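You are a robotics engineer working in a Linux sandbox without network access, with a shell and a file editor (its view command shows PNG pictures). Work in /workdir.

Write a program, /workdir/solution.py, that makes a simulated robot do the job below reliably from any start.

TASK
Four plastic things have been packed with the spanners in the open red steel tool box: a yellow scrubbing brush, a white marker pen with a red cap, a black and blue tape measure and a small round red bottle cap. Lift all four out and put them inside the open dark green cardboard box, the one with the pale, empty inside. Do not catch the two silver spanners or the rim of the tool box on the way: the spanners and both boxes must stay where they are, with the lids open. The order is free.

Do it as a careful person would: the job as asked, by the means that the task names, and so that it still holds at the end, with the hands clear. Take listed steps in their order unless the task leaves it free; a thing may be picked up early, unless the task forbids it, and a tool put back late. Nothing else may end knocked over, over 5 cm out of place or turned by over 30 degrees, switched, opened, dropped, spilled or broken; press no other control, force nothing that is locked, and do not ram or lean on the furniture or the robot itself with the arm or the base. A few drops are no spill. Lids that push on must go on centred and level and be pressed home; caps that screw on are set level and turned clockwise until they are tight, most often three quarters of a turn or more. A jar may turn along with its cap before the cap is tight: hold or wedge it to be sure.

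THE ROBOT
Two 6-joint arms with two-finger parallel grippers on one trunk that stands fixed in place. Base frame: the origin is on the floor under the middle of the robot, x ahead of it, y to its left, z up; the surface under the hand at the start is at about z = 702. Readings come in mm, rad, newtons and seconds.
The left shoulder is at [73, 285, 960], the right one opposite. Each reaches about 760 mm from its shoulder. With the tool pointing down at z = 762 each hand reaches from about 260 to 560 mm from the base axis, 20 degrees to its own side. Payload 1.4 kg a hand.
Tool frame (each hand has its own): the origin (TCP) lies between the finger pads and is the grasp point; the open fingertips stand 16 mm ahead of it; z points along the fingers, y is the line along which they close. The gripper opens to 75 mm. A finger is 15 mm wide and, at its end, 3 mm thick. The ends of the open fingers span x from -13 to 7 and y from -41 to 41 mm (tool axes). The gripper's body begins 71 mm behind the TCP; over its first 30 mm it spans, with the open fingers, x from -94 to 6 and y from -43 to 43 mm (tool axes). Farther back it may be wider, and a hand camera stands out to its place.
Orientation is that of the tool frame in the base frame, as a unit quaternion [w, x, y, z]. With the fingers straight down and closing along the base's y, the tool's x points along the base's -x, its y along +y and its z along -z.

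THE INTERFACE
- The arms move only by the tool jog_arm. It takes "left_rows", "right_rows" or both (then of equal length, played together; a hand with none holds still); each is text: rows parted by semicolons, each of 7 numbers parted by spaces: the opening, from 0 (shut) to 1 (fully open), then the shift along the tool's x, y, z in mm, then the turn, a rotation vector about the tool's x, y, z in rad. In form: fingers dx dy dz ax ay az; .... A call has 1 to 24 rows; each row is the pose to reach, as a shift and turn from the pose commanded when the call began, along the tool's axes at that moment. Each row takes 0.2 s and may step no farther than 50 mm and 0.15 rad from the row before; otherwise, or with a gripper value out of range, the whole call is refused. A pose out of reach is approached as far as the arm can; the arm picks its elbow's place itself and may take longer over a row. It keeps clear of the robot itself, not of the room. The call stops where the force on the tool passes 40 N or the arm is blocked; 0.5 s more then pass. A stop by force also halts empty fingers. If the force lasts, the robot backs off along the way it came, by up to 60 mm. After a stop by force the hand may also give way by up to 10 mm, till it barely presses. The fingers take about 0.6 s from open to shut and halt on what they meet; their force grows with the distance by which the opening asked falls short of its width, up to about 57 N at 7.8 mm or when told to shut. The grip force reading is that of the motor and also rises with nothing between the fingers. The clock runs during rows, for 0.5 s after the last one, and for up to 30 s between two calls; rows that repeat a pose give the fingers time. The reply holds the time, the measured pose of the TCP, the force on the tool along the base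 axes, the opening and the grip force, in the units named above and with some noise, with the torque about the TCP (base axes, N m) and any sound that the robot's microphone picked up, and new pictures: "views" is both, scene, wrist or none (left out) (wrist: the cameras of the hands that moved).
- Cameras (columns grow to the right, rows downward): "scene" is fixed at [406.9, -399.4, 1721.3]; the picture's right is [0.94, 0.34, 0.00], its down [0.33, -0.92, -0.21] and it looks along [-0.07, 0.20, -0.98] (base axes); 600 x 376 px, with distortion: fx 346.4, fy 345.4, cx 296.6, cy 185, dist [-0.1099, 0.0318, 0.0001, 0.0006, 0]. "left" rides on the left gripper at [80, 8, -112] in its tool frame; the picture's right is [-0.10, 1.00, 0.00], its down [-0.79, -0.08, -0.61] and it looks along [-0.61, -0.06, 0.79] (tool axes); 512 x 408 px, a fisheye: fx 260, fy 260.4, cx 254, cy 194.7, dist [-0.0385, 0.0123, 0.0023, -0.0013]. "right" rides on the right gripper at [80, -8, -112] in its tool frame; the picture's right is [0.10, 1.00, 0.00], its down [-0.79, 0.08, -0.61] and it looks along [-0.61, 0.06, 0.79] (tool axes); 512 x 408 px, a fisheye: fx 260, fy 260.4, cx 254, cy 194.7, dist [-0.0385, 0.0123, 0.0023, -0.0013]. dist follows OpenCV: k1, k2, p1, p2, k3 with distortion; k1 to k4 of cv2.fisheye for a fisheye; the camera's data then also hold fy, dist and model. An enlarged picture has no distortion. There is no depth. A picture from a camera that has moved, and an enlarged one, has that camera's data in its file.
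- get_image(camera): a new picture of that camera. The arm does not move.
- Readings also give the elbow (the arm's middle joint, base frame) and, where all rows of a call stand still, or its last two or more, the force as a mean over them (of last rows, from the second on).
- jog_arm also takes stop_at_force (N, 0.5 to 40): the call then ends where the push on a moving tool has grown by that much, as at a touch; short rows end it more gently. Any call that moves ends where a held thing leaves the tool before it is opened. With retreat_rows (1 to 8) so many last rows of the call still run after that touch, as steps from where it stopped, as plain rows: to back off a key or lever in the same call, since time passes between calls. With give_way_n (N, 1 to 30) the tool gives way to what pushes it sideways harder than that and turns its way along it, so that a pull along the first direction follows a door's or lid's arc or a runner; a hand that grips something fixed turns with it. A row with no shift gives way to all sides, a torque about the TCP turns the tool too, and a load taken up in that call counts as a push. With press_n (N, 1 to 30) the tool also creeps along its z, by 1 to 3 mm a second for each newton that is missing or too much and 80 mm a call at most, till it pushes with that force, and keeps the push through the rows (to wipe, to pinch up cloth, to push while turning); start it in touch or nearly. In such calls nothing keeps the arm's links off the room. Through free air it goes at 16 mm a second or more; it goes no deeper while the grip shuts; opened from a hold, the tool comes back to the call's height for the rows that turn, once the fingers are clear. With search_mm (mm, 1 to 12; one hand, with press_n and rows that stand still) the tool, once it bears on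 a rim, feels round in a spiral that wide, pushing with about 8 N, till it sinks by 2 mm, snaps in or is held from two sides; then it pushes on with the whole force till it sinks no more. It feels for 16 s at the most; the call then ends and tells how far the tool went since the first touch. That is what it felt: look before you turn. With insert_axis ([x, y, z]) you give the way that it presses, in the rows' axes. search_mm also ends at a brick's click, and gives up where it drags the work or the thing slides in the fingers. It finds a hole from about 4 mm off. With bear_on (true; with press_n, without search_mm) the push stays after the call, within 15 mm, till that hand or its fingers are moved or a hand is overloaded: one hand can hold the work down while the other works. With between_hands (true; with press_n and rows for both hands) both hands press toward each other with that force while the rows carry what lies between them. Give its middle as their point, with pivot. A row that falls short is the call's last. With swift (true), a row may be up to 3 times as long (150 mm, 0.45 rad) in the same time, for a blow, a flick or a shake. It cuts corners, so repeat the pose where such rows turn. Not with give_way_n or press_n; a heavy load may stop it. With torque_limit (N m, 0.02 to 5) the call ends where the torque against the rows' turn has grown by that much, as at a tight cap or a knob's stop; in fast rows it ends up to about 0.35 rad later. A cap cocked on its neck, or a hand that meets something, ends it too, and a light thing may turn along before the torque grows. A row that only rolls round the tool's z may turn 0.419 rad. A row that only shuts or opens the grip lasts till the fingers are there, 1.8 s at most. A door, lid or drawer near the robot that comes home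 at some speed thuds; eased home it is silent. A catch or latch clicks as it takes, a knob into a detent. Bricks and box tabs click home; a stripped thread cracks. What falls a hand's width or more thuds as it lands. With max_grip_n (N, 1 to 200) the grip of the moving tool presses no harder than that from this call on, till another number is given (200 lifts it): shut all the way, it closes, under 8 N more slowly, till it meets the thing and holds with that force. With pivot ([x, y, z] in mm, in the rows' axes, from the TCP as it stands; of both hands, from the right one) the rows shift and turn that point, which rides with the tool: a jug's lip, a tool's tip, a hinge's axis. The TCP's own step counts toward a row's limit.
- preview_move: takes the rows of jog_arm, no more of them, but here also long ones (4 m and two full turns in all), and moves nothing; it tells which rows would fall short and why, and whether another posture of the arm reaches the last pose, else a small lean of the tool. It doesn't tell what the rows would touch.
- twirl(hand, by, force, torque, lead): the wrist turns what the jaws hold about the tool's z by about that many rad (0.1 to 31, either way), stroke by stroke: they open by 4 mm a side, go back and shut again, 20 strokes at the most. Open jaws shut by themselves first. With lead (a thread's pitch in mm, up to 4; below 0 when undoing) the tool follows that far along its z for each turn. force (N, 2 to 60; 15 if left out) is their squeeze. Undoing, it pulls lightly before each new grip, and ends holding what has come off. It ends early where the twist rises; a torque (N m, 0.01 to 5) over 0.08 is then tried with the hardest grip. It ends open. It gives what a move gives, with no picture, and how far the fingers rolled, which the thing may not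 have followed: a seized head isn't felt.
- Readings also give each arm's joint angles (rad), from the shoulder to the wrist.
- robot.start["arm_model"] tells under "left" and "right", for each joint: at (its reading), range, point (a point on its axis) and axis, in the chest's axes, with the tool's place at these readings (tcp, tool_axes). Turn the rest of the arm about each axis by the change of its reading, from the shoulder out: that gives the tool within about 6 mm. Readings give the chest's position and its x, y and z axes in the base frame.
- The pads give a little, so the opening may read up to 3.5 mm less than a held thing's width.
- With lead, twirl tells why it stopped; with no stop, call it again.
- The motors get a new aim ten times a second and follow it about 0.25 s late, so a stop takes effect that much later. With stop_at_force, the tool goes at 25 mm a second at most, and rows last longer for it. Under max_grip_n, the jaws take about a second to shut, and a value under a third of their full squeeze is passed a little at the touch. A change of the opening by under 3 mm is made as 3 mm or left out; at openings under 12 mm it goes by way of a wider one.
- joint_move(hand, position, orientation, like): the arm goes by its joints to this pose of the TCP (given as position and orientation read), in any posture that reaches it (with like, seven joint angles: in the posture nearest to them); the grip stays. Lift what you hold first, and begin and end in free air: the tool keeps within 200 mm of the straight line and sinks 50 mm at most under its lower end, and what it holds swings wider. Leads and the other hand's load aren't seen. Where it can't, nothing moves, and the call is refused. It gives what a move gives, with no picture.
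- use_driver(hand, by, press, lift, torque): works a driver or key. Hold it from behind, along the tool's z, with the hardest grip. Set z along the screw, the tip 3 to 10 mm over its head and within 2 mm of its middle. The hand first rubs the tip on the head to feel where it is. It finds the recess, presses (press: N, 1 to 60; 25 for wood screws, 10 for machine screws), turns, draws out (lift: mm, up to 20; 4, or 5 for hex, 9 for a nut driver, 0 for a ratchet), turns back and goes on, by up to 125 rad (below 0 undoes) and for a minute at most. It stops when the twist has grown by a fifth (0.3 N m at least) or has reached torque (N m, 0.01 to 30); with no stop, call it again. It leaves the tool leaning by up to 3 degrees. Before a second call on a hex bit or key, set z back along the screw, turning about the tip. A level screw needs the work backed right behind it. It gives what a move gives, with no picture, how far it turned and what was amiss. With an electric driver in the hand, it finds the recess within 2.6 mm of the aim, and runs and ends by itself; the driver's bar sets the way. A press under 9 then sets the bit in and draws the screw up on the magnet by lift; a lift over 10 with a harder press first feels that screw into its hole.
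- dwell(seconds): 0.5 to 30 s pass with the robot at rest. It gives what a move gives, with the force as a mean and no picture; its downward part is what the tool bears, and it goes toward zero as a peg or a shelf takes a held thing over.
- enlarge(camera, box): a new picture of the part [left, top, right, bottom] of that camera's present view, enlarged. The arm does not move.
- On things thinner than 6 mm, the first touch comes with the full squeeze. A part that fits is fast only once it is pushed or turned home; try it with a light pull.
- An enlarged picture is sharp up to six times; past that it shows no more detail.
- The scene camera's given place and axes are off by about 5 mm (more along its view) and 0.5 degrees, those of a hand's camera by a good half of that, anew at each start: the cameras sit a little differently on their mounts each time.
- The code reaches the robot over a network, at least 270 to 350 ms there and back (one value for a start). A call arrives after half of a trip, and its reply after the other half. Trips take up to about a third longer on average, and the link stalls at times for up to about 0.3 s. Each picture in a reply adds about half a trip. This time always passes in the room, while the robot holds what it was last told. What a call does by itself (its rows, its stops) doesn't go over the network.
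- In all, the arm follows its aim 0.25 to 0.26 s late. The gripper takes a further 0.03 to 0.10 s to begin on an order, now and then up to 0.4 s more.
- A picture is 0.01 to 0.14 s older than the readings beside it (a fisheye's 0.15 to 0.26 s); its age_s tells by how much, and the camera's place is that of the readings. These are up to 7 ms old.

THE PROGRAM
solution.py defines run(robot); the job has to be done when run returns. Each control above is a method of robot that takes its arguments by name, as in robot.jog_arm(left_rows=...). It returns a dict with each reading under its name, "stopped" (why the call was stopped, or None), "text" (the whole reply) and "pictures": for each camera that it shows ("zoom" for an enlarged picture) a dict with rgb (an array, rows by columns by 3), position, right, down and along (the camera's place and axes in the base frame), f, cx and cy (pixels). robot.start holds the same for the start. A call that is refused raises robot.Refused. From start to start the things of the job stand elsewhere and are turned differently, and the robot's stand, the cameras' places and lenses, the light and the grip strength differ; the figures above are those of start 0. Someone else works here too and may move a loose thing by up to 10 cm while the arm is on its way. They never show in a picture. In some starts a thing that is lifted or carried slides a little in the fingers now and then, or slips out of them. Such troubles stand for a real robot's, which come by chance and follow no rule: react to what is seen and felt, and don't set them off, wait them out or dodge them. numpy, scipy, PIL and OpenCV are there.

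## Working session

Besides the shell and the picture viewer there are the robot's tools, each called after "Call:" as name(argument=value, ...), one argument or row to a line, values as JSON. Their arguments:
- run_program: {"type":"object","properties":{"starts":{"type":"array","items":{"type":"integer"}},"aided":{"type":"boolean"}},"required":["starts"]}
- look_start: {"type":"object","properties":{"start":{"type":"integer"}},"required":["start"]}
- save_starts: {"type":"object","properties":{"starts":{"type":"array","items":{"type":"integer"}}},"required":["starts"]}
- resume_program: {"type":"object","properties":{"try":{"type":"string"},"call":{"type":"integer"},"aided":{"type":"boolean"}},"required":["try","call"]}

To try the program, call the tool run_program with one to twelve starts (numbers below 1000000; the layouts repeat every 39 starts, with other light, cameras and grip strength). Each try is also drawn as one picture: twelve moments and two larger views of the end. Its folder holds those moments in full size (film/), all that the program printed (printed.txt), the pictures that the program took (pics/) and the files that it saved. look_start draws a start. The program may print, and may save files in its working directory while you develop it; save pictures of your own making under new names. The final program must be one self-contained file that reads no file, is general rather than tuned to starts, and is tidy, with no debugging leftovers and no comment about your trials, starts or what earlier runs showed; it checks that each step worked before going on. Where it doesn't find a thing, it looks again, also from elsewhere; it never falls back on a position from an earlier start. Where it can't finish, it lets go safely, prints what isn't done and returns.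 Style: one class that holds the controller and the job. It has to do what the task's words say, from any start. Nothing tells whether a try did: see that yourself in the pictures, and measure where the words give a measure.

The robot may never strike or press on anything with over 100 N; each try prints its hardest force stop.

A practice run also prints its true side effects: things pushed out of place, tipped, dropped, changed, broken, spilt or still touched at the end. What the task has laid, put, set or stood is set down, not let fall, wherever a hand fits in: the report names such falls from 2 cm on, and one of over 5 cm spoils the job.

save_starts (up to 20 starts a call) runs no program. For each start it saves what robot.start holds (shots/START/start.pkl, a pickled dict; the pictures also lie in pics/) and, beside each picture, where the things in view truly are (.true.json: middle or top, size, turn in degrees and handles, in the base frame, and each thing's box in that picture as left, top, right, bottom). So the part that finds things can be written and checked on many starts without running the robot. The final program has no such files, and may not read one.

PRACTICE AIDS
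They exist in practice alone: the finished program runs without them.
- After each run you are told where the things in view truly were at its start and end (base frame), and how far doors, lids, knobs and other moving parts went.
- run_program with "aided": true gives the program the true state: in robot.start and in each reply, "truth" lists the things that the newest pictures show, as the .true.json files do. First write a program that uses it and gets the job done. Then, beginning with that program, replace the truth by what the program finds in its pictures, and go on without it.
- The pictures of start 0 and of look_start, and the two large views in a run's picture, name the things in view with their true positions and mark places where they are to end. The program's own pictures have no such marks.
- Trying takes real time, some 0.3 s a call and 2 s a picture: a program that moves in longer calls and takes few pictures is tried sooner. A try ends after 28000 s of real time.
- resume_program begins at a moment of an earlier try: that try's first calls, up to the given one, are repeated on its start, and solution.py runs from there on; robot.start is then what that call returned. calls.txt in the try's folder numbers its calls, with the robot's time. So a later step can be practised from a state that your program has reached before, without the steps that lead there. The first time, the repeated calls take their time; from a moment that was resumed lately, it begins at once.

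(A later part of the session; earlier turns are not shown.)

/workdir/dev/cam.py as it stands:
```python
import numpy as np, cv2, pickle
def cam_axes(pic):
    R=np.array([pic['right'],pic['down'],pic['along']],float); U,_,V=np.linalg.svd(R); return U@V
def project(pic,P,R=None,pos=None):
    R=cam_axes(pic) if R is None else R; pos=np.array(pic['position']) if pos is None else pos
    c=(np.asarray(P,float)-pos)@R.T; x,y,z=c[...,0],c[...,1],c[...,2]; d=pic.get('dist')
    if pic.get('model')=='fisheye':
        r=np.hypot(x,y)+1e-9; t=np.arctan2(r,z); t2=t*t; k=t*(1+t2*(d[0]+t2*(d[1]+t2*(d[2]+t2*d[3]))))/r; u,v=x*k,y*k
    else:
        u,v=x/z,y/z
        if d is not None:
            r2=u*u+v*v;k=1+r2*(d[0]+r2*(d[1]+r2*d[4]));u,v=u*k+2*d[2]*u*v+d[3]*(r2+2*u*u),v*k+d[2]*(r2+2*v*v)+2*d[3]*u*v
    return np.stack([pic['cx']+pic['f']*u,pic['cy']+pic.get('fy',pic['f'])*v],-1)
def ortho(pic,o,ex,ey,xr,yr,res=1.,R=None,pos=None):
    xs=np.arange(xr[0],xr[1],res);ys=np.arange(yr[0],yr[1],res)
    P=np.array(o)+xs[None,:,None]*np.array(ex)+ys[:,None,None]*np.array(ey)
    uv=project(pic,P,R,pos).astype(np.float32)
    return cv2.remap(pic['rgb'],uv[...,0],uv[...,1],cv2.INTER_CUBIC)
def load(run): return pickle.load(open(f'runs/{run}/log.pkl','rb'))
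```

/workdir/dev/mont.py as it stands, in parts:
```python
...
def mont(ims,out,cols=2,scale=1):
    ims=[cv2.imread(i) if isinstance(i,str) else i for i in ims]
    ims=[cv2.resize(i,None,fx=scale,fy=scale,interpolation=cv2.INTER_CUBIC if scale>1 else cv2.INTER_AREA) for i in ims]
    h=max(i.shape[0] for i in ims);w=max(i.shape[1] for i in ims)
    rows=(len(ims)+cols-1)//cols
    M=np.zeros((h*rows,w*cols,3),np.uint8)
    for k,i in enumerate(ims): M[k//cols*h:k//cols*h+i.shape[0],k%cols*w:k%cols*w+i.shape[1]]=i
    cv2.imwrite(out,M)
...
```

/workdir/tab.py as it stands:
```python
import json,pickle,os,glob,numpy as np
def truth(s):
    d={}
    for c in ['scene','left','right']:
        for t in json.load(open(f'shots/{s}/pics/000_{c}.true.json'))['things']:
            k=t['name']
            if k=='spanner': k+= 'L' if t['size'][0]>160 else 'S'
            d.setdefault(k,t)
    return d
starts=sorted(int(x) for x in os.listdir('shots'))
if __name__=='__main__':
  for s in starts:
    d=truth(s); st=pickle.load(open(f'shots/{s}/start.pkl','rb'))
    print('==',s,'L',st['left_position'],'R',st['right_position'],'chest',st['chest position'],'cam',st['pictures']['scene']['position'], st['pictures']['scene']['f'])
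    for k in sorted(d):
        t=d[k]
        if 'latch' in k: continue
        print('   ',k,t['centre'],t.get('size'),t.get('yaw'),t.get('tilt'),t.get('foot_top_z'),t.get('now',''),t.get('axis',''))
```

View /workdir/start0/pics/000_scene.png

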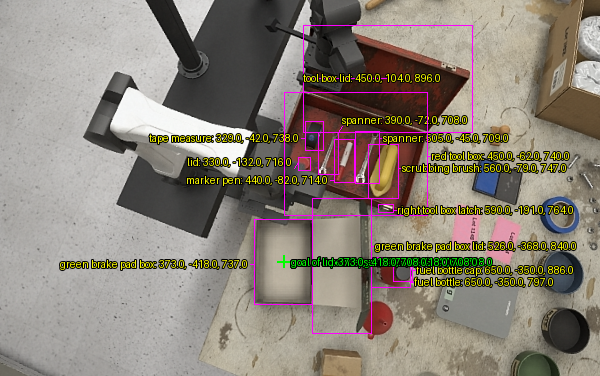

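```bash
cd /workdir && cat dev/reg0.py dev/wire.py dev/mont.py dev/p2.py dev/p3.py; ls v runs/004_start3/pics runs/005_start3/pics; python -c "
import pickle
s=pickle.load(open('shots/3/start.pkl','rb'))
for k,v in s.items():
    if k=='pictures':
        for c,p in v.items(): print(c,{a:(b.shape if a=='rgb' else b) for a,b in p.items()})
    elif k!='arm_model': print(k,v)
"; cat shots/3/pics/000_scene.true.json | head -c 3000
```

```text
import sys; sys.path.insert(0,'dev')
from base import *; from cam import *; from mont import mont
from scipy.optimize import least_squares
np.set_printoptions(precision=1,suppress=True,linewidth=150)
L=load('004_start3'); d=dict(L)
def feat(rgb):
    g=np.log(rgb.astype(np.float32)[...,0]+10)
    g=cv2.GaussianBlur(g,(0,0),1.0)-cv2.GaussianBlur(g,(0,0),5)
    return g
ref=d['toolbox']['pictures']['zoom']
xr=(210,590);yr=(-290,-50)
A=ortho(ref,[0,0,705],[1,0,0],[0,1,0],xr,yr); FA=feat(A)
ims=[A]
for tag in ['t0','t1','t2','t3','t4','t5','t6','t7']:
    rep=d[tag];pic=rep['pictures']['right'];Rc=cam_axes(pic);pos=np.array(pic['position'])
    R,p=Rc,pos
    for it,(S,W) in enumerate([(30,20),(8,14),(4,14)]):
        B=ortho(pic,[0,0,705],[1,0,0],[0,1,0],xr,yr,1.,R,p);FB=feat(B)
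        X=[];U=[]
        FBp=cv2.copyMakeBorder(FB,S,S,S,S,cv2.BORDER_CONSTANT)
        for y in range(W,FA.shape[0]-W,12):
            for x in range(W,FA.shape[1]-W,12):
                r=cv2.matchTemplate(FBp[y-W:y+W+1+2*S,x-W:x+W+1+2*S],FA[y-W:y+W+1,x-W:x+W+1],cv2.TM_CCOEFF_NORMED)
                _,m,_,(i,j)=cv2.minMaxLoc(r)
                if m>0.5 and 0<i<2*S and 0<j<2*S:
                    dx=0.5*(r[j,i+1]-r[j,i-1])/(2*m-r[j,i+1]-r[j,i-1]);dy=0.5*(r[j+1,i]-r[j-1,i])/(2*m-r[j+1,i]-r[j-1,i])
                    X.append([xr[0]+x,yr[0]+y,705]);U.append([xr[0]+x+i-S+dx,yr[0]+y+j-S+dy,705])
        X=np.array(X,float);U=project(pic,np.array(U),R,p)
        H,inl=cv2.findHomography(X[:,:2],U,cv2.RANSAC,8)
        def f(v): return (project(pic,X,Rc@Rot.from_rotvec(v[3:]/100).as_matrix().T,pos+v[:3])-U).ravel()
        v=np.zeros(6) if it==0 else v
        for sc in ([8,3,1] if it==0 else [1,0.5]): v=least_squares(f,v,loss='cauchy',f_scale=sc).x
        e=np.linalg.norm(f(v).reshape(-1,2),axis=1)
        R=Rc@Rot.from_rotvec(v[3:]/100).as_matrix().T;p=pos+v[:3]
    D=Rot.from_rotvec(v[3:]/100).as_matrix()
    tcp=np.array(rep['right_position']); Rt=quat2R(rep['right_orientation'])
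    print(tag,len(X),(e<1).sum(),'dcam',v[:3],'rot',np.degrees(v[3:]/100),'dtcp',p+D@(tcp-pos)-tcp,'rot tool',np.degrees(Rt.T@v[3:]/100),np.round(rep['right_joint angles'],2).tolist())
    ims.append(B)
mont([i[:,:,::-1] for i in ims],'v/a.png',3)
import sys; sys.path.insert(0,'dev'); sys.path.insert(0,'.')
from base import *; from cam import *; from mont import mont; from tab import truth
def green_wire(L=155,F=66,ear=152,ang=150):
    a=np.radians(ang);d=np.array([0,-np.cos(a),np.sin(a)]);f=np.array([0,-np.sin(a),-np.cos(a)]);h=np.array([0,76,776.]);X=np.array([1.,0,0])
    rim=[[-111,-76,773],[111,-76,773],[111,76,773],[-111,76,773],[-111,-76,773]]
    foot=[[x,y,702] for x,y,_ in rim]
    lid=[h-111*X,h-111*X+L*d,h+111*X+L*d,h+111*X]
    e=h+L*d
    flap=[e-111*X,e-ear*X,e-ear*X+F*f,e+ear*X+F*f,e+ear*X,e+111*X]
    return [np.array(w,float) for w in (rim,foot,lid,flap)]
def tool_wire(ang=100,D=30):
    a=np.radians(ang);d=np.array([0,-np.cos(a),np.sin(a)]);n=np.array([0,np.sin(a),np.cos(a)]);h=np.array([0,124,778.]);X=np.array([1.,0,0])
    rim=[[-192.5,-121.5,778],[192.5,-121.5,778],[192.5,121.5,778],[-192.5,121.5,778],[-192.5,-121.5,778]]
    foot=[[x,y,705] for x,y,_ in rim]
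    lid=[h-192.5*X,h-192.5*X+245*d,h+192.5*X+245*d,h+192.5*X,h-192.5*X]
    return [np.array(w,float) for w in (rim,foot,lid,np.array(lid)+D*n)]
def place(W,t): 
    R=rot(2,np.radians(t['yaw'])); return [w@R.T+[t['centre'][0],t['centre'][1],0] for w in W]
def draw(pic,W,sc,crop=None,R=None,pos=None,gam=0.8):
    im=cv2.resize(pic['rgb'][:,:,::-1],None,fx=sc,fy=sc,interpolation=cv2.INTER_CUBIC); im=(255*(im/255.)**gam).astype(np.uint8); al=[]
    for w in W:
        pts=np.concatenate([np.linspace(a,b,12) for a,b in zip(w[:-1],w[1:])])
        uv=(project(pic,pts,R,pos)+0.5)*sc-0.5; al.append(uv)
        cv2.polylines(im,[np.round(uv*16).astype(np.int32)],False,(255,255,0),1,cv2.LINE_AA,4)
    if crop:
        c=np.concatenate(al);c=(c.min(0)+c.max(0))/2;x,y=np.clip(c-crop/2,0,np.array(im.shape[1::-1])-crop).astype(int);im=im[y:y+crop,x:x+crop]
    return im
if __name__=='__main__':
    ims=[]
    for s in [26,28,33,14,4,8]:
        pic=pickle.load(open(f'shots/{s}/start.pkl','rb'))['pictures']['scene']
        ims.append(draw(pic,place(green_wire(),truth(s)['green brake pad box']),3,520))
    mont(ims,'v/a.png',3)
    d=dict(load('004_start3'));T=truth(3)
    mont([draw(d['toolbox']['pictures']['zoom'],place(tool_wire(),T['red tool box']),1.5),draw(d['green']['pictures']['zoom'],place(green_wire(),T['green brake pad box']),1.5)],'v/b.png',2)
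import sys,cv2,numpy as np
def mont(ims,out,cols=2,scale=1):
    ims=[cv2.imread(i) if isinstance(i,str) else i for i in ims]
    ims=[cv2.resize(i,None,fx=scale,fy=scale,interpolation=cv2.INTER_CUBIC if scale>1 else cv2.INTER_AREA) for i in ims]
    h=max(i.shape[0] for i in ims);w=max(i.shape[1] for i in ims)
    rows=(len(ims)+cols-1)//cols
    M=np.zeros((h*rows,w*cols,3),np.uint8)
    for k,i in enumerate(ims): M[k//cols*h:k//cols*h+i.shape[0],k%cols*w:k%cols*w+i.shape[1]]=i
    cv2.imwrite(out,M)
if __name__=='__main__': mont(sys.argv[4:],sys.argv[1],int(sys.argv[2]),float(sys.argv[3]))
def run(robot):
    P = Probe(robot)
    def shot(tag, h):
        rep = P.rec(tag, robot.get_image(camera=h))
    def at(h, p, R, tag):
        P.goto(h, p, R)
        rep = P.play(h, [P.cmd[h]] * 2, views='wrist'); P.log[-1] = (tag, rep)
    try:
        P.joints('left', [-0.9, -0.1, 1.75, 1.3, 1.57, 0])
        P.joints('right', [-1.2, -0.2, 1.75, 1.3, 1.57, 0])
        P.rec('scene', robot.get_image(camera='scene'))
        P.zoom('toolbox', 'scene', cube([400, -170, 740], [200, 130, 40]))
        P.zoom('green', 'scene', cube([421, -450, 780], [200, 170, 80]))
        for roll in (0, 1.57):
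            P.joints('right', [0.42, -0.35, 1.85, 0.07, 1.57, roll])
            p, R = P.pose('right')
            P.zoom('grip', 'scene', cube(p + R @ [-20, 0, -110], [140, 100, 10]), 0)
        P.goto('right', [380, -400, 960], down(0))
        at('right', [420, -413, 900], down(0), 'g0')
        at('right', [420, -413, 820], down(0), 'g1')
        P.goto('right', [380, -300, 940], down(0))
        at('right', [390, -200, 900], down(90), 't0')
        at('right', [390, -200, 830], down(90), 't1')
        at('right', [390, -200, 780], down(90), 't2')
        P.goto('right', [390, -200, 850], down(90))
        at('right', [510, -190, 860], down(90), 't3')
        at('right', [280, -170, 850], down(90), 't4')
        at('right', [280, -240, 800], down(90), 't5')
        P.goto('right', [300, -240, 900], down(90))
        at('right', [300, -240, 880], down(0), 't6')
        at('right', [390, -220, 830], down(-80), 't7')
        P.goto('right', [380, -300, 940], down(0))
        # side view of the right arm from the left hand
        z=np.array([0.3,-0.85,-0.45]);z/=np.linalg.norm(z);x=np.array([0,0,-1.]);x-=z*(x@z);x/=np.linalg.norm(x)
        P.joints('left', [-0.3, 0.1, 1.4, 0.3, 1.57, 0])
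        P.goto('left', [400,150,1130.], np.c_[x,np.cross(z,x),z])
        P.rec('side', robot.get_image(camera='left'))
        P.rec('sidez', robot.enlarge(camera='left', box=[136, 30, 376, 200]))
    finally:
        P.save()
def run(robot):
    P = Probe(robot); h = 'right'
    def settle(p, R, n=2):
        for i in range(n):
            pm, Rm = P.pose(h); pc, Rc = P.cmd[h]
            if np.linalg.norm(pm - p) < 1.5: break
            P.play(h, [(pc + (np.array(p) - pm), Rc)] * 2)
    def grip(o, tag, **kw):
        P.open[h] = o; rep = P.play(h, [P.cmd[h]], views='wrist', **kw); P.log[-1] = (tag, rep)
        print(tag, 'opening', rep['right_opening'], 'grip', rep['right_grip_force'])
    def show(tag):
        P.joints(h, [0.2, -0.35, 1.85, 0.6, 1.57, -1.57])
        P.joints(h, [0.42, -0.35, 1.85, 0.07, 1.57, -1.57])
        p, R = P.pose(h); print(tag, 'opening', P.last['right_opening'], 'grip', P.last['right_grip_force'])
        P.zoom(tag, 'scene', cube(p + R @ [0, 0, 20], [90, 90, 10]), 0)
        P.rec(tag + 'h', robot.get_image(camera=h))
    def put(p, R, tag):
        P.goto(h, [p[0], p[1], 940], R); P.line(h, [p[0], p[1], p[2] + 25], R)
        rep = P.line(h, [p[0], p[1], p[2] - 15], R, step=4, stop_at_force=6)
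        print(tag, 'down', rep['right_position'], rep['right_wrist_force'], rep['stopped'])
        P.cmd[h] = (np.array(rep['right_position']), R)
        grip(min(1, (rep['right_opening'] + 12) / 75), tag + 'rel')
        print(rep['text'].split('\n')[:3], [l for l in P.last['text'].split('\n') if 'left' not in l])
        P.line(h, [p[0], p[1], 940], R)
    try:
        P.joints('left', [-0.9, -0.1, 1.75, 1.3, 1.57, 0])
        R = down(87)
        for tag, p, w, place in [('tape', [278, -152, 757], 60, ([470, -385, 757], down(-3))), ('pen', [389, -195, 725], 45, ([385, -405, 725], down(-3))), ('brush', [509, -190, 778], 60, ([420, -455, 778], down(-3)))]:
            P.open[h] = w / 75
            P.goto(h, [p[0], p[1] - 20, 900], R); P.line(h, [p[0], p[1], p[2] + 30], R); settle([p[0], p[1], p[2] + 30], R)
            P.line(h, P.cmd[h][0] - [0, 0, 30], R, step=8); settle(p, R)
            grip(0, tag + 'grip', max_grip_n=30)
            P.line(h, [p[0], p[1] - 20, 900], R)
            show(tag)
            put(*place, tag)
        P.rec('end', robot.get_image(camera=h))
    finally:
        P.save()
runs/004_start3/pics:
000_left.json
000_left.png
000_right.json
000_right.png
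000_scene.json
000_scene.png
004_scene.json
004_scene.png
005_zoom.json
005_zoom.png
006_zoom.json
006_zoom.png
009_zoom.json
009_zoom.png
011_zoom.json
011_zoom.png
015_right.json
015_right.png
017_right.json
017_right.png
022_right.json
022_right.png
024_right.json
024_right.png
027_right.json
027_right.png
030_right.json
030_right.png
033_right.json
033_right.png
036_right.json
036_right.png
040_right.json
040_right.png
042_right.json
042_right.png
048_left.json
048_left.png
049_zoom.json
049_zoom.png

runs/005_start3/pics:
000_left.json
000_left.png
000_right.json
000_right.png
000_scene.json
000_scene.png
011_right.json
011_right.png
017_zoom.json
017_zoom.png
018_right.json
018_right.png
023_right.json
023_right.png
032_right.json
032_right.png
037_zoom.json
037_zoom.png
039_right.json
039_right.png
045_right.json
045_right.png
055_right.json
055_right.png
060_zoom.json
060_zoom.png
062_right.json
062_right.png
067_right.json
067_right.png
070_right.json
070_right.png

v:
a.png
b.png
scene0.png
scene1.png
scene2.png
scene3.png
scene4.png
stopped None
text time_s: 0.0
left_position: [306.2, 299.8, 996.9]
left_orientation: [0.002, 0.004, 1.0, 0.003]
left_wrist_force: [-0.1, -0.3, -0.7]
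left_wrist_torque: [0.01, -0.01, 0.02]
left_opening: 75.1
left_grip_force: 0.1
left_joint angles: [0.005, 0.066, 0.0, 1.689, 1.382, 1.576, -0.003]
left_elbow: [98.1, 299.8, 1223.1]
right_position: [252.0, -301.8, 996.9]
right_orientation: [0.001, -0.005, 1.0, 0.002]
right_wrist_force: [0.2, 0.4, 0.1]
right_wrist_torque: [-0.01, 0.01, -0.01]
right_opening: 75.1
right_grip_force: 0.0
right_joint angles: [-0.009, -0.138, 0.0, 1.885, 1.391, 1.566, -0.017]
right_elbow: [43.9, -299.7, 1222.0]
chest position: [0.0, 0.0, 960.0]
chest axes: [[1.0, 0.0, 0.0], [0.0, 1.0, 0.0], [0.0, 0.0, 1.0]]
time_s 0.0
left_position [306.2, 299.8, 996.9]
left_orientation [0.002, 0.004, 1.0, 0.003]
left_wrist_force [-0.1, -0.3, -0.7]
left_wrist_torque [0.01, -0.01, 0.02]
left_opening 75.1
left_grip_force 0.1
left_joint angles [0.005, 0.066, 0.0, 1.689, 1.382, 1.576, -0.003]
left_elbow [98.1, 299.8, 1223.1]
right_position [252.0, -301.8, 996.9]
right_orientation [0.001, -0.005, 1.0, 0.002]
right_wrist_force [0.2, 0.4, 0.1]
right_wrist_torque [-0.01, 0.01, -0.01]
right_opening 75.1
right_grip_force 0.0
right_joint angles [-0.009, -0.138, 0.0, 1.885, 1.391, 1.566, -0.017]
right_elbow [43.9, -299.7, 1222.0]
chest position [0.0, 0.0, 960.0]
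chest axes [[1.0, 0.0, 0.0], [0.0, 1.0, 0.0], [0.0, 0.0, 1.0]]
scene {'position': array([ 348.8, -152.4, 1824.5]), 'right': array([ 0.    , -0.9993, -0.038 ]), 'down': array([-1.0e+00,  2.0e-04, -6.2e-03]), 'along': array([ 0.0062,  0.038 , -0.9993]), 'f': 383.4, 'cx': 296.6, 'cy': 185.0, 'fy': 382.3, 'dist': array([-1.099e-01,  3.180e-02,  1.000e-04,  6.000e-04,  0.000e+00]), 'model': 'radial', 'age_s': 0.045, 'rgb': (376, 600, 3)}
right {'position': array([ 172.5, -310.2, 1108.2]), 'right': array([-0.1057,  0.9944,  0.0052]), 'down': array([0.7863, 0.0804, 0.6126]), 'along': array([ 0.6088,  0.0688, -0.7904]), 'f': 260.0, 'cx': 254.0, 'cy': 194.7, 'fy': 260.4, 'dist': array([-0.0385,  0.0123,  0.0023, -0.0013]), 'model': 'fisheye', 'age_s': 0.201, 'rgb': (408, 512, 3)}
left {'position': array([ 225.4,  307.1, 1107.7]), 'right': array([0.1064, 0.9943, 0.006 ]), 'down': array([ 0.7855, -0.0877,  0.6127]), 'along': array([ 0.6098, -0.0604, -0.7903]), 'f': 260.0, 'cx': 254.0, 'cy': 194.7, 'fy': 260.4, 'dist': array([-0.0385,  0.0123,  0.0023, -0.0013]), 'model': 'fisheye', 'age_s': 0.228, 'rgb': (408, 512, 3)}
{"time_s": 0.0, "things": [{"name": "scrubbing brush", "centre": [510.0, -187.0, 747.0], "size": [163.0, 63.0, 84.0], "yaw": -90.0, "tilt": 0, "foot_top_z": [705.0, 789.0], "handles": [[510.0, -177.0, 780.0]], "box": [292, 119, 349, 142]}, {"name": "green brake pad box", "centre": [421.0, -413.0, 737.0], "size": [222.0, 152.0, 71.0], "yaw": -180.0, "tilt": 0, "foot_top_z": [702.0, 773.0], "box": [371, 120, 432, 201]}, {"name": "marker pen", "centre": [390.0, -190.0, 714.0], "size": [135.0, 20.0, 18.0], "yaw": -90.0, "tilt": 0, "foot_top_z": [705.0, 723.0], "box": [298, 169, 346, 176]}, {"name": "tape measure", "centre": [279.0, -150.0, 738.0], "size": [72.0, 32.0, 67.0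], "yaw": -90.0, "tilt": 1, "foot_top_z": [705.0, 772.0], "box": [296, 205, 321, 220]}, {"name": "lid", "centre": [280.0, -240.0, 716.0], "size": [40.0, 40.0, 22.0], "yaw": -90.0, "tilt": 0, "foot_top_z": [705.0, 727.0], "box": [332, 204, 346, 218]}, {"name": "spanner", "centre": [455.0, -153.0, 709.0], "size": [174.0, 30.0, 9.0], "yaw": -90.0, "tilt": 1, "foot_top_z": [703.0, 714.0], "handles": [[454.0, -153.0, 709.0]], "box": [279, 145, 338, 156]}, {"name": "spanner", "centre": [340.0, -180.0, 708.0], "size": [141.0, 23.0, 7.0], "yaw": -90.0, "tilt": 1, "foot_top_z": [704.0, 713.0], "handles": [[339.0, -181.0, 708.0]], "box": [294, 186, 343, 194]}, {"name": "left tool box latch", "centre": [260.0, -299.0, 764.0], "handles": [[260.0, -301.0, 790.0]], "moves": "turns", "axis": [1.0, 0.0, 0.0], "pivot": [260.0, -296.0, 746.0], "now": 0.0, "shut_open": [0.0, 60.0]}, {"name": "tool box lid", "centre": [400.0, -4.0, 896.0], "handles": [[422.0, 24.0, 891.0]], "moves": "turns", "axis": [-1.0, 0.0, 0.0], "pivot": [400.0, -46.0, 778.0], "now": 100.0, "shut_open": [0.0, 100.0], "box": [228, 74, 272, 254]}, {"name": "red tool box", "centre": [400.0, -170.0, 740.0], "size": [385.0, 243.0, 76.0], "yaw": 0.0, "tilt": 0, "foot_top_z": [702.0, 778.0], "box": [271, 98, 360, 239]}, {"name": "green brake pad box lid", "centre": [420.0, -574.0, 840.0], "handles": [[422.0, -604.0, 893.0]], "moves": "turns", "axis": [1.0, 0.0, 0.0], "pivot": [421.0, -489.0, 776.0], "now": 150.0, "shut_open": [0.0, 150.0], "box": [430, 95, 494, 222]}, {"name": "fuel bottle cap", "centre": [600.0, -350.0, 886.0], "size": [38.0, 38.0, 20.0], "yaw": -90.0, "tilt": 0, "foot_top_z": [876.0, 896.0], "box": [380, 76, 397, 94]}, {"name": "right tool box latch", "centre": [540.0, -299.0, 764.0], "handles": [[540.0, -301.0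, 790.0]], "moves": "turns", "axis": [1.0, 0.0, 0.0], "pivot": [540.0, -296.0, 746.0], "now": 0.0, "shut_open": [0.0, 60.0], "box": [359, 111, 364, 125]}, {"name": "spark plugs carton", "centre": [565.0, 225.0, 729.0], "size": [130.0, 90.0, 55.0], "yaw": -99.0, "tilt": 0, "foot_top_z": [702.0, 757.0], "box": [152, 95, 205, 133]}, {"name": "fuel bottle", "centre": [600.0, -350.0, 797.0], "size": [72.0, 71.0, 190.0], "yaw": -90.0, "tilt": 0, "foot_top_z": [702.0, 892.0], "box": [364, 76, 399, 113]}, {"name": "crimp
```

```bash
cd /workdir && python dev/mont.py v/a.png 2 1.3 runs/004_start3/pics/004_scene.png runs/004_start3/pics/005_zoom.png runs/004_start3/pics/006_zoom.png runs/004_start3/pics/015_right.png && python dev/mont.py v/b.png 3 1 runs/004_start3/pics/0{22,24,27,30,33,36}_right.png runs/005_start3/pics/0{11,18,23}_right.png
```

```text
(no output)
```

View /workdir/v/a.png

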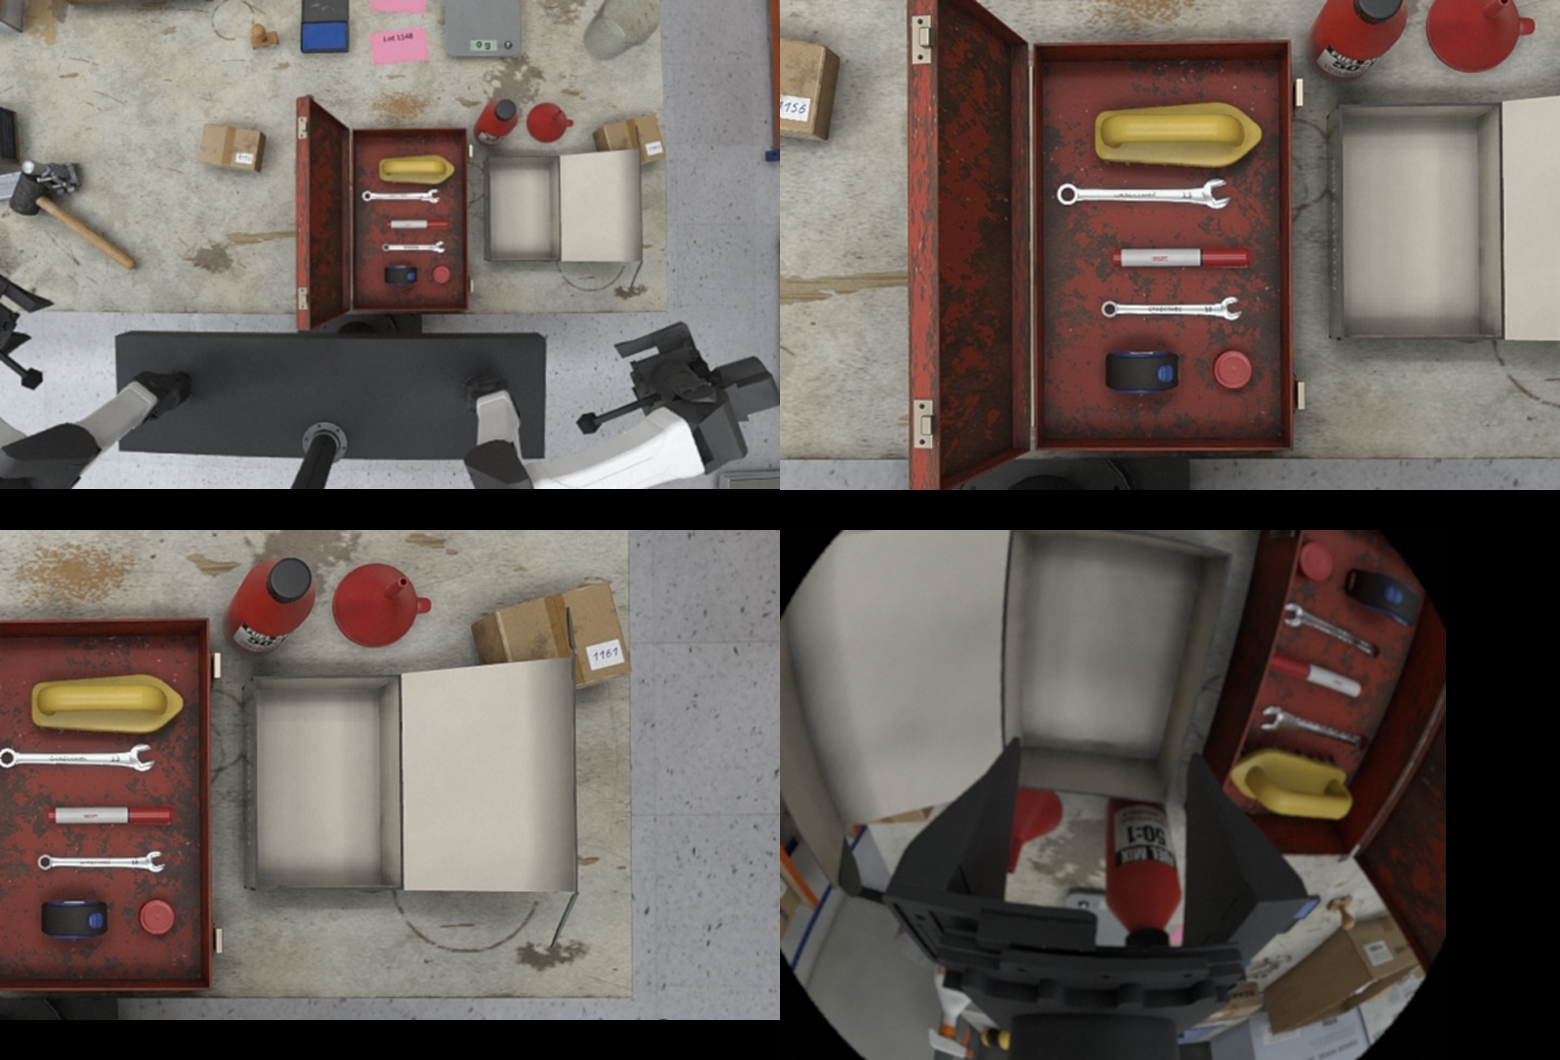

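View /workdir/v/b.png

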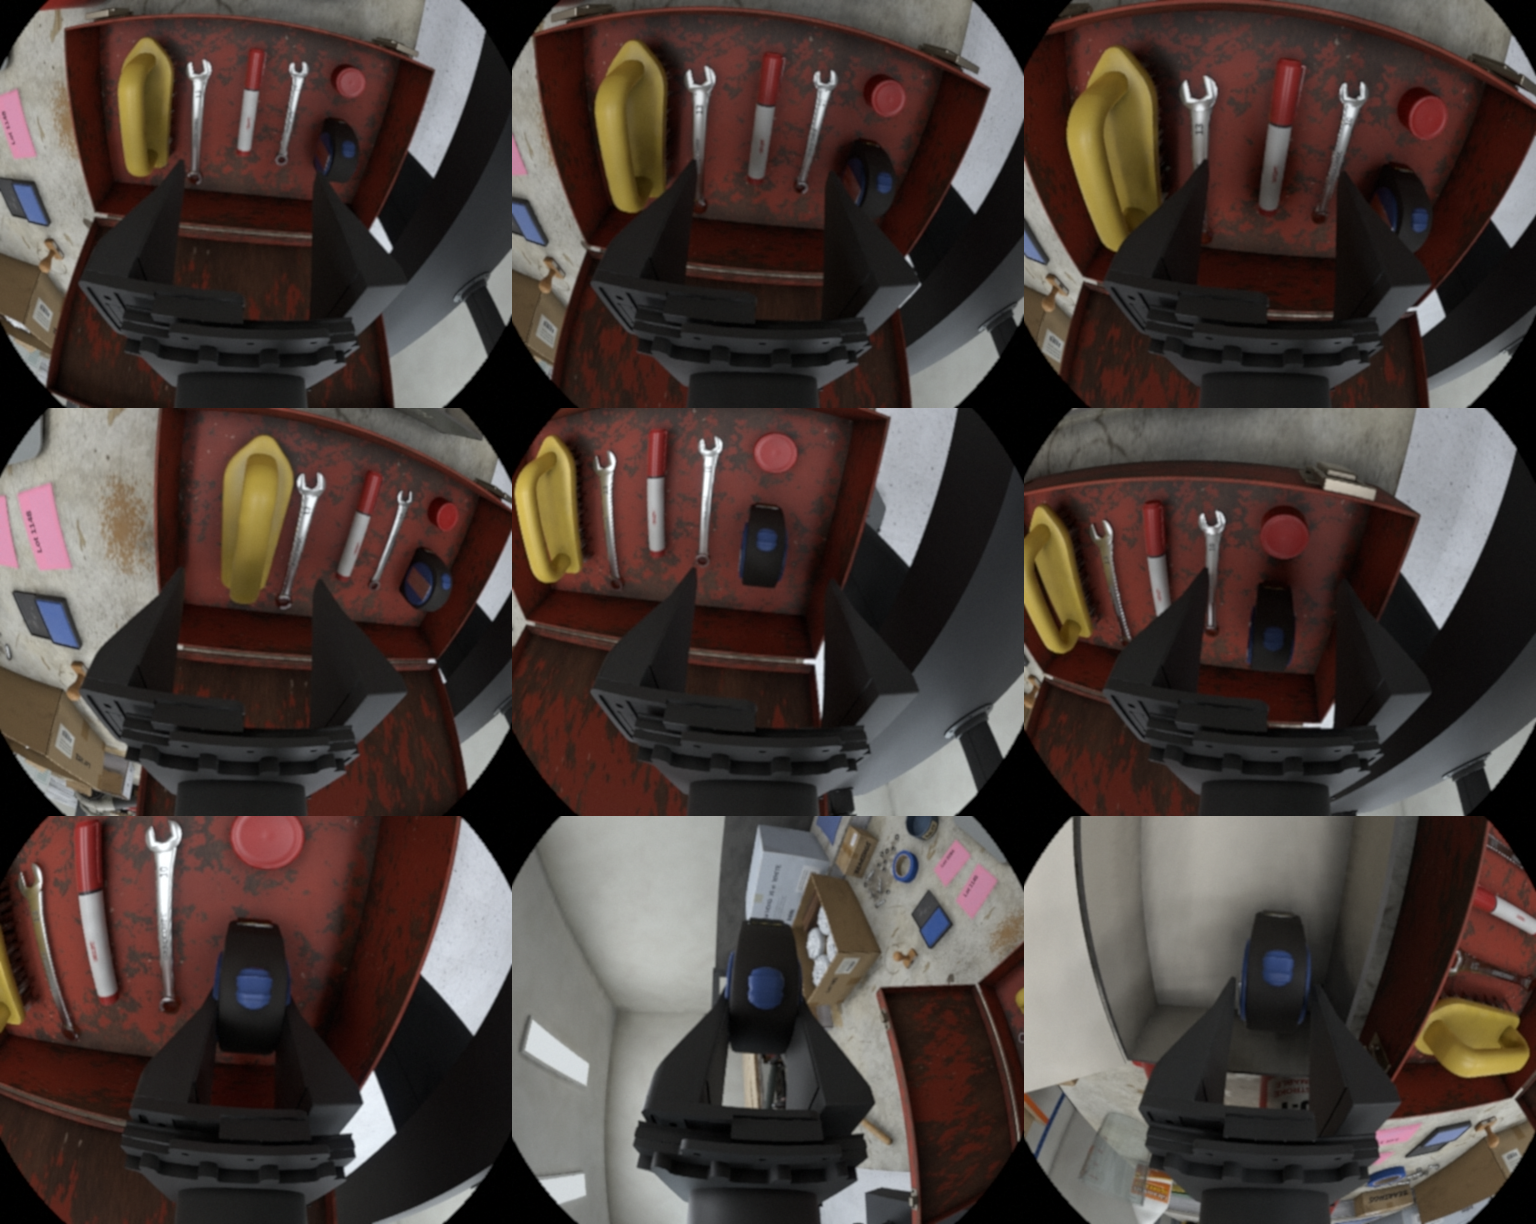

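```bash
cd /workdir && cat > dev/hard.py <<'E'
import sys; sys.path.insert(0,'dev'); sys.path.insert(0,'.')
from cam import *; from mont import mont; from tab import truth
ims=[]
for s in map(int,sys.argv[1:]):
    pic=pickle.load(open(f'shots/{s}/start.pkl','rb'))['pictures']['scene'];T=truth(s)
    c=(np.array(T['red tool box']['centre'])+T['green brake pad box']['centre'])/2
    im=ortho(pic,[c[0],c[1],760],[0,-1,0],[-1,0,0],(-420,420),(-340,340),1.7)[:,:,::-1].copy()
    cv2.putText(im,f"{s} {T['red tool box']['centre'][:2]} {T['green brake pad box']['centre'][:2]} {T['green brake pad box']['yaw']}",(3,14),0,0.45,(0,255,255),1);ims.append(im)
mont(ims,'v/a.png',3)
E
python dev/hard.py 18 28 33 26 55 32 25 8 9
```

```text
(no output)
```

View /workdir/v/a.png

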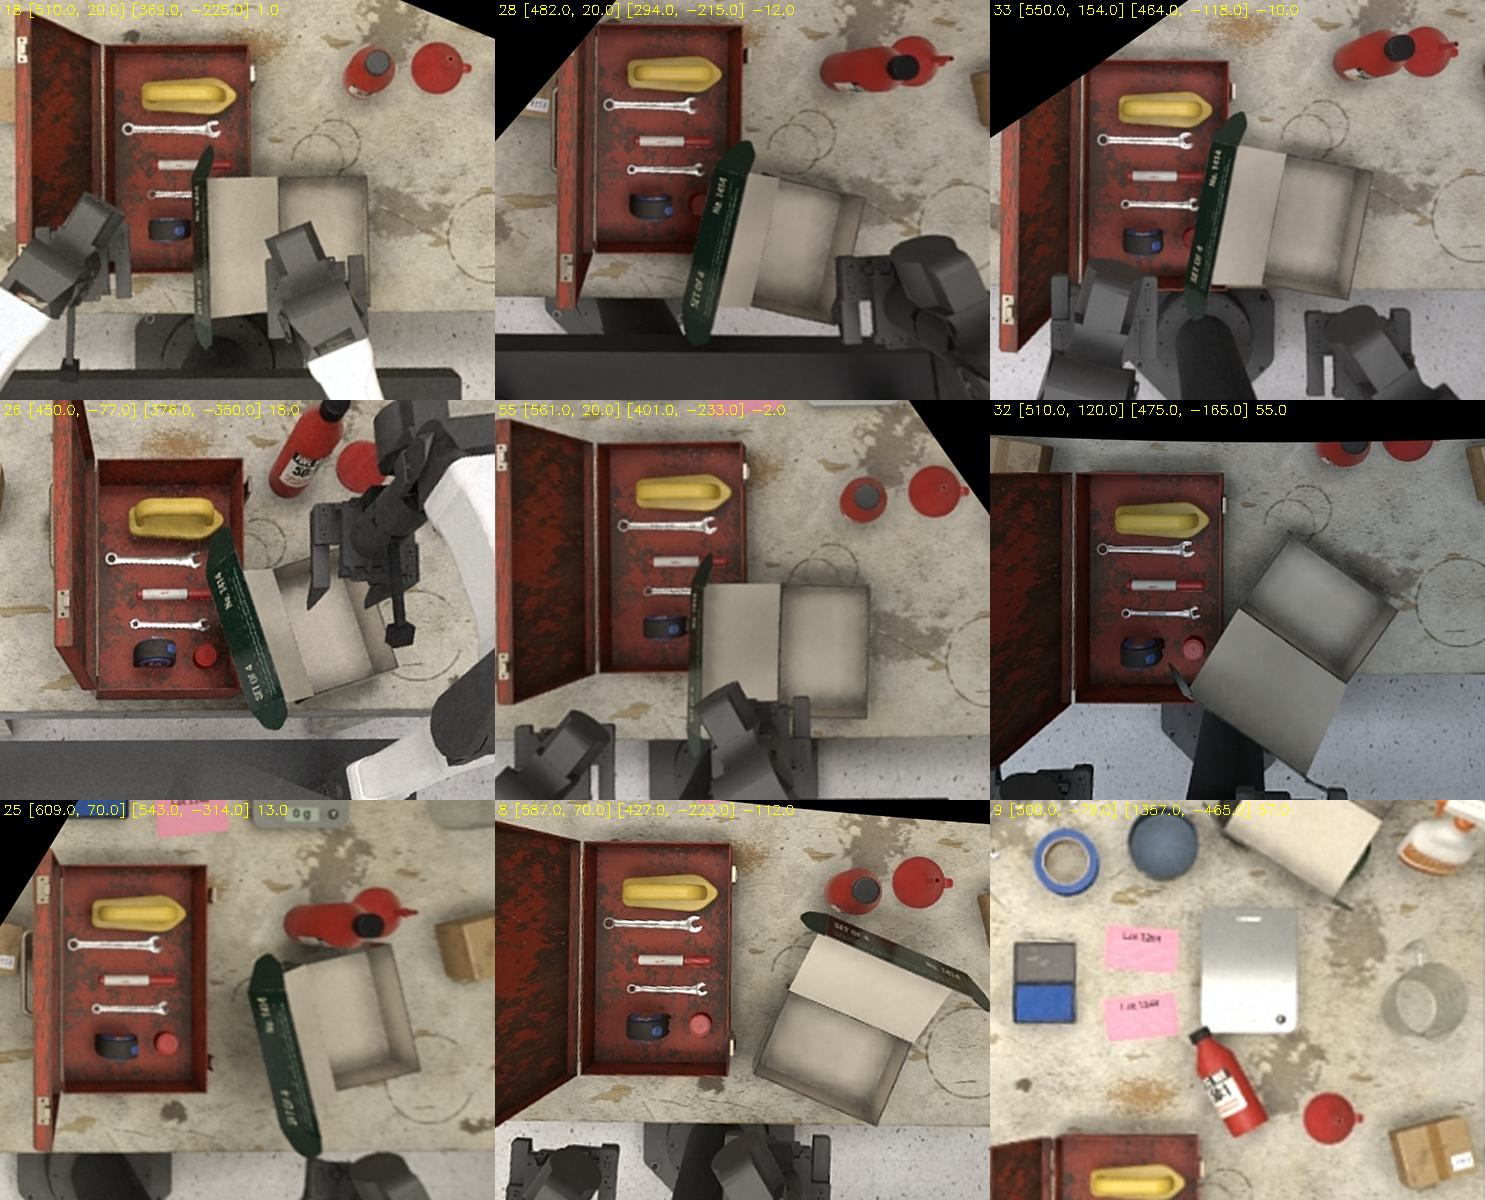

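```bash
cd /workdir && python - <<'E'
from tab import *
import collections
C=collections.defaultdict(list)
for s in starts:
    for k,t in truth(s).items():
        if 'foot_top_z' in t: C[k].append((s,t['centre'][0],t['centre'][1],t['foot_top_z'][1]))
for k,v in C.items():
    a=np.array(v); a=a[a[:,0]!=9]
    if len(a) and a[:,1].min()<850: print(k,len(a),'x',a[:,1].min(),a[:,1].max(),'y',a[:,2].min(),a[:,2].max(),'top',a[:,3].max())
for s in starts:
    st=pickle.load(open(f'shots/{s}/start.pkl','rb')); T=truth(s)
    print(s,T['red tool box']['centre'][:2],T['green brake pad box']['centre'][:2],T['green brake pad box']['yaw'],'L',np.round(st['left_position']),'R',np.round(st['right_position']),'cam',np.round(st['pictures']['scene']['position']),st['pictures']['scene']['f'])
E
```

```text
scrubbing brush 38 x 497.0 719.0 y -187.0 253.0 top 789.0
green brake pad box 38 x 294.0 585.0 y -477.0 -73.0 top 773.0
marker pen 38 x 377.0 599.0 y -190.0 250.0 top 723.0
tape measure 38 x 267.0 488.0 y -150.0 290.0 top 772.0
lid 38 x 267.0 489.0 y -240.0 200.0 top 727.0
spannerL 38 x 442.0 664.0 y -153.0 287.0 top 714.0
spannerS 38 x 327.0 549.0 y -180.0 260.0 top 713.0
red tool box 38 x 387.0 609.0 y -170.0 270.0 top 778.0
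fuel bottle cap 35 x 600.0 750.0 y -350.0 106.0 top 896.0
fuel bottle 22 x 600.0 742.0 y -350.0 106.0 top 892.0
funnel 6 x 620.0 670.0 y -440.0 -440.0 top 802.0
spark plugs carton 12 x 311.0 665.0 y 225.0 488.0 top 757.0
rubber mallet 8 x 394.0 494.0 y 603.0 653.0 top 795.0
0 [450.0, -62.0] [373.0, -418.0] -71.0 L [273.  20. 966.] R [ 267. -289.  989.] cam [ 407. -399. 1721.] 346.4
1 [402.0, 20.0] [344.0, -266.0] -111.0 L [314. 113. 964.] R [ 334. -210.  964.] cam [  77.  -67. 1679.] 408.5
2 [502.0, 20.0] [380.0, -330.0] 1.0 L [ 263.   74. 1019.] R [ 335. -208.  964.] cam [ 467. -184. 1710.] 355.7
3 [400.0, -170.0] [421.0, -413.0] -180.0 L [306. 300. 997.] R [ 252. -302.  997.] cam [ 349. -152. 1824.] 383.4
4 [500.0, -78.0] [399.0, -429.0] -113.0 L [307. 382. 971.] R [ 283. -278.  998.] cam [ 675. -328. 1782.] 456.7
5 [541.0, -30.0] [420.0, -379.0] 153.0 L [264.  65. 965.] R [ 301. -257.  964.] cam [ 557. -477. 1674.] 355.1
6 [498.0, 20.0] [386.0, -321.0] -127.0 L [282. 431. 963.] R [ 290. -165. 1002.] cam [ 438.  -52. 1829.] 433.7
7 [543.0, 20.0] [470.0, -353.0] 82.0 L [ 284.  432. 1017.] R [ 280. -184.  964.] cam [ 637.  -91. 1820.] 430.2
8 [587.0, 70.0] [427.0, -223.0] -112.0 L [303. 141. 964.] R [ 311. -116.  965.] cam [ 680.  -84. 1690.] 400.4
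9 [500.0, -79.0] [1357.0, -465.0] 57.0 L [ 266.   62. 1021.] R [ 318. -233. 1021.] cam [ 782. -190. 2132.] 356.4
10 [400.0, -21.0] [383.0, -359.0] -121.0 L [299. 401. 963.] R [ 295. -262.  965.] cam [ 388. -215. 2201.] 459.9
11 [500.0, -26.0] [521.0, -347.0] -21.0 L [268.  51. 989.] R [ 313. -244. 1008.] cam [ 202. -274. 2079.] 459.9
12 [500.0, -104.0] [535.0, -321.0] -178.0 L [305. 386. 967.] R [ 361. -286.  966.] cam [ 684.  -13. 1795.] 452.9
13 [450.0, -88.0] [316.0, -397.0] -106.0 L [309. 369. 982.] R [ 247. -306.  964.] cam [ 250. -301. 1794.] 459.9
14 [450.0, -65.0] [385.0, -351.0] -71.0 L [271.  24. 991.] R [ 305. -250.  995.] cam [ 504.   46. 1645.] 393.5
15 [500.0, -16.0] [419.0, -390.0] -149.0 L [265.  64. 964.] R [ 285. -174. 1018.] cam [ 732. -426. 2019.] 459.9
17 [450.0, -55.0] [466.0, -320.0] -141.0 L [273.  34. 968.] R [ 326. -305.  964.] cam [ 582.   35. 1663.] 453.4
18 [510.0, 20.0] [369.0, -225.0] 1.0 L [317. 110. 967.] R [ 275. -188. 1022.] cam [ 470. -134. 2029.] 459.9
19 [500.0, -56.0] [348.0, -358.0] -88.0 L [ 268.   49. 1021.] R [ 322. -272. 1020.] cam [ 129. -365. 2029.] 459.9
20 [570.0, 170.0] [443.0, -136.0] 111.0 L [332. 215. 964.] R [ 264.  -74. 1007.] cam [ 480. -144. 1705.] 422.6
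21 [450.0, -130.0] [371.0, -413.0] -114.0 L [305. 299. 965.] R [ 337. -349.  965.] cam [ 150.  -67. 1792.] 459.9
22 [387.0, -30.0] [334.0, -345.0] -63.0 L [300. 394. 964.] R [ 316. -235.  964.] cam [ 113.   -3. 1826.] 459.9
23 [400.0, -128.0] [388.0, -477.0] -104.0 L [318. 347. 964.] R [ 306. -410.  985.] cam [ 544.  149. 1805.] 459.9
24 [549.0, 20.0] [472.0, -316.0] 173.0 L [280. 434. 962.] R [ 290. -165. 1009.] cam [ 448.  -72. 1814.] 293.4
25 [609.0, 70.0] [543.0, -314.0] 13.0 L [ 268.  453. 1010.] R [ 304. -140.  965.] cam [ 718.  325. 1769.] 420.6
26 [450.0, -77.0] [376.0, -350.0] 18.0 L [308. 382. 968.] R [ 332. -269.  965.] cam [  30.   99. 1757.] 459.9
27 [540.0, 20.0] [472.0, -361.0] 87.0 L [319. 100. 965.] R [ 333. -211.  996.] cam [ 553. -235. 1728.] 383.4
28 [482.0, 20.0] [294.0, -215.0] -12.0 L [ 277.  437. 1009.] R [ 281. -180. 1007.] cam [ 566.  230. 1718.] 389.6
29 [445.0, 120.0] [585.0, -128.0] 173.0 L [399. 222. 966.] R [ 306. -130.  965.] cam [ 619. -118. 1707.] 362.5
30 [541.0, -30.0] [439.0, -282.0] 155.0 L [290. 418. 968.] R [ 318. -236.  990.] cam [ 630.  219. 1758.] 446.3
31 [500.0, -64.0] [407.0, -402.0] -158.0 L [394. 300. 966.] R [ 290. -269.  964.] cam [ 639.  139. 1735.] 414.3
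32 [510.0, 120.0] [475.0, -165.0] 55.0 L [ 280.  181. 1009.] R [ 256.  -95. 1002.] cam [ 710.  -49. 1648.] 393.5
33 [550.0, 154.0] [464.0, -118.0] -10.0 L [362. 214. 965.] R [322. -90. 965.] cam [ 643.  162. 1652.] 411.5
34 [602.0, 270.0] [445.0, -73.0] 97.0 L [ 290.  266. 1016.] R [272.   3. 967.] cam [ 761.  -64. 1681.] 463.4
35 [450.0, -42.0] [409.0, -306.0] -154.0 L [274.  41. 962.] R [ 281. -180. 1012.] cam [ 594. -138. 1653.] 392.4
36 [500.0, 117.0] [446.0, -177.0] 5.0 L [305. 137. 993.] R [319. -96. 965.] cam [ 490.  -64. 1689.] 351.9
37 [450.0, -86.0] [466.0, -417.0] 14.0 L [308. 376. 964.] R [ 323. -330.  964.] cam [ 349.  276. 2184.] 459.9
38 [500.0, 103.0] [465.0, -188.0] 49.0 L [307. 129. 965.] R [320. -89. 965.] cam [ 641. -190. 1662.] 358.8
55 [561.0, 20.0] [401.0, -233.0] -2.0 L [ 257.   96. 1014.] R [ 297. -152. 1009.] cam [ 583. -220. 2024.] 459.9
```

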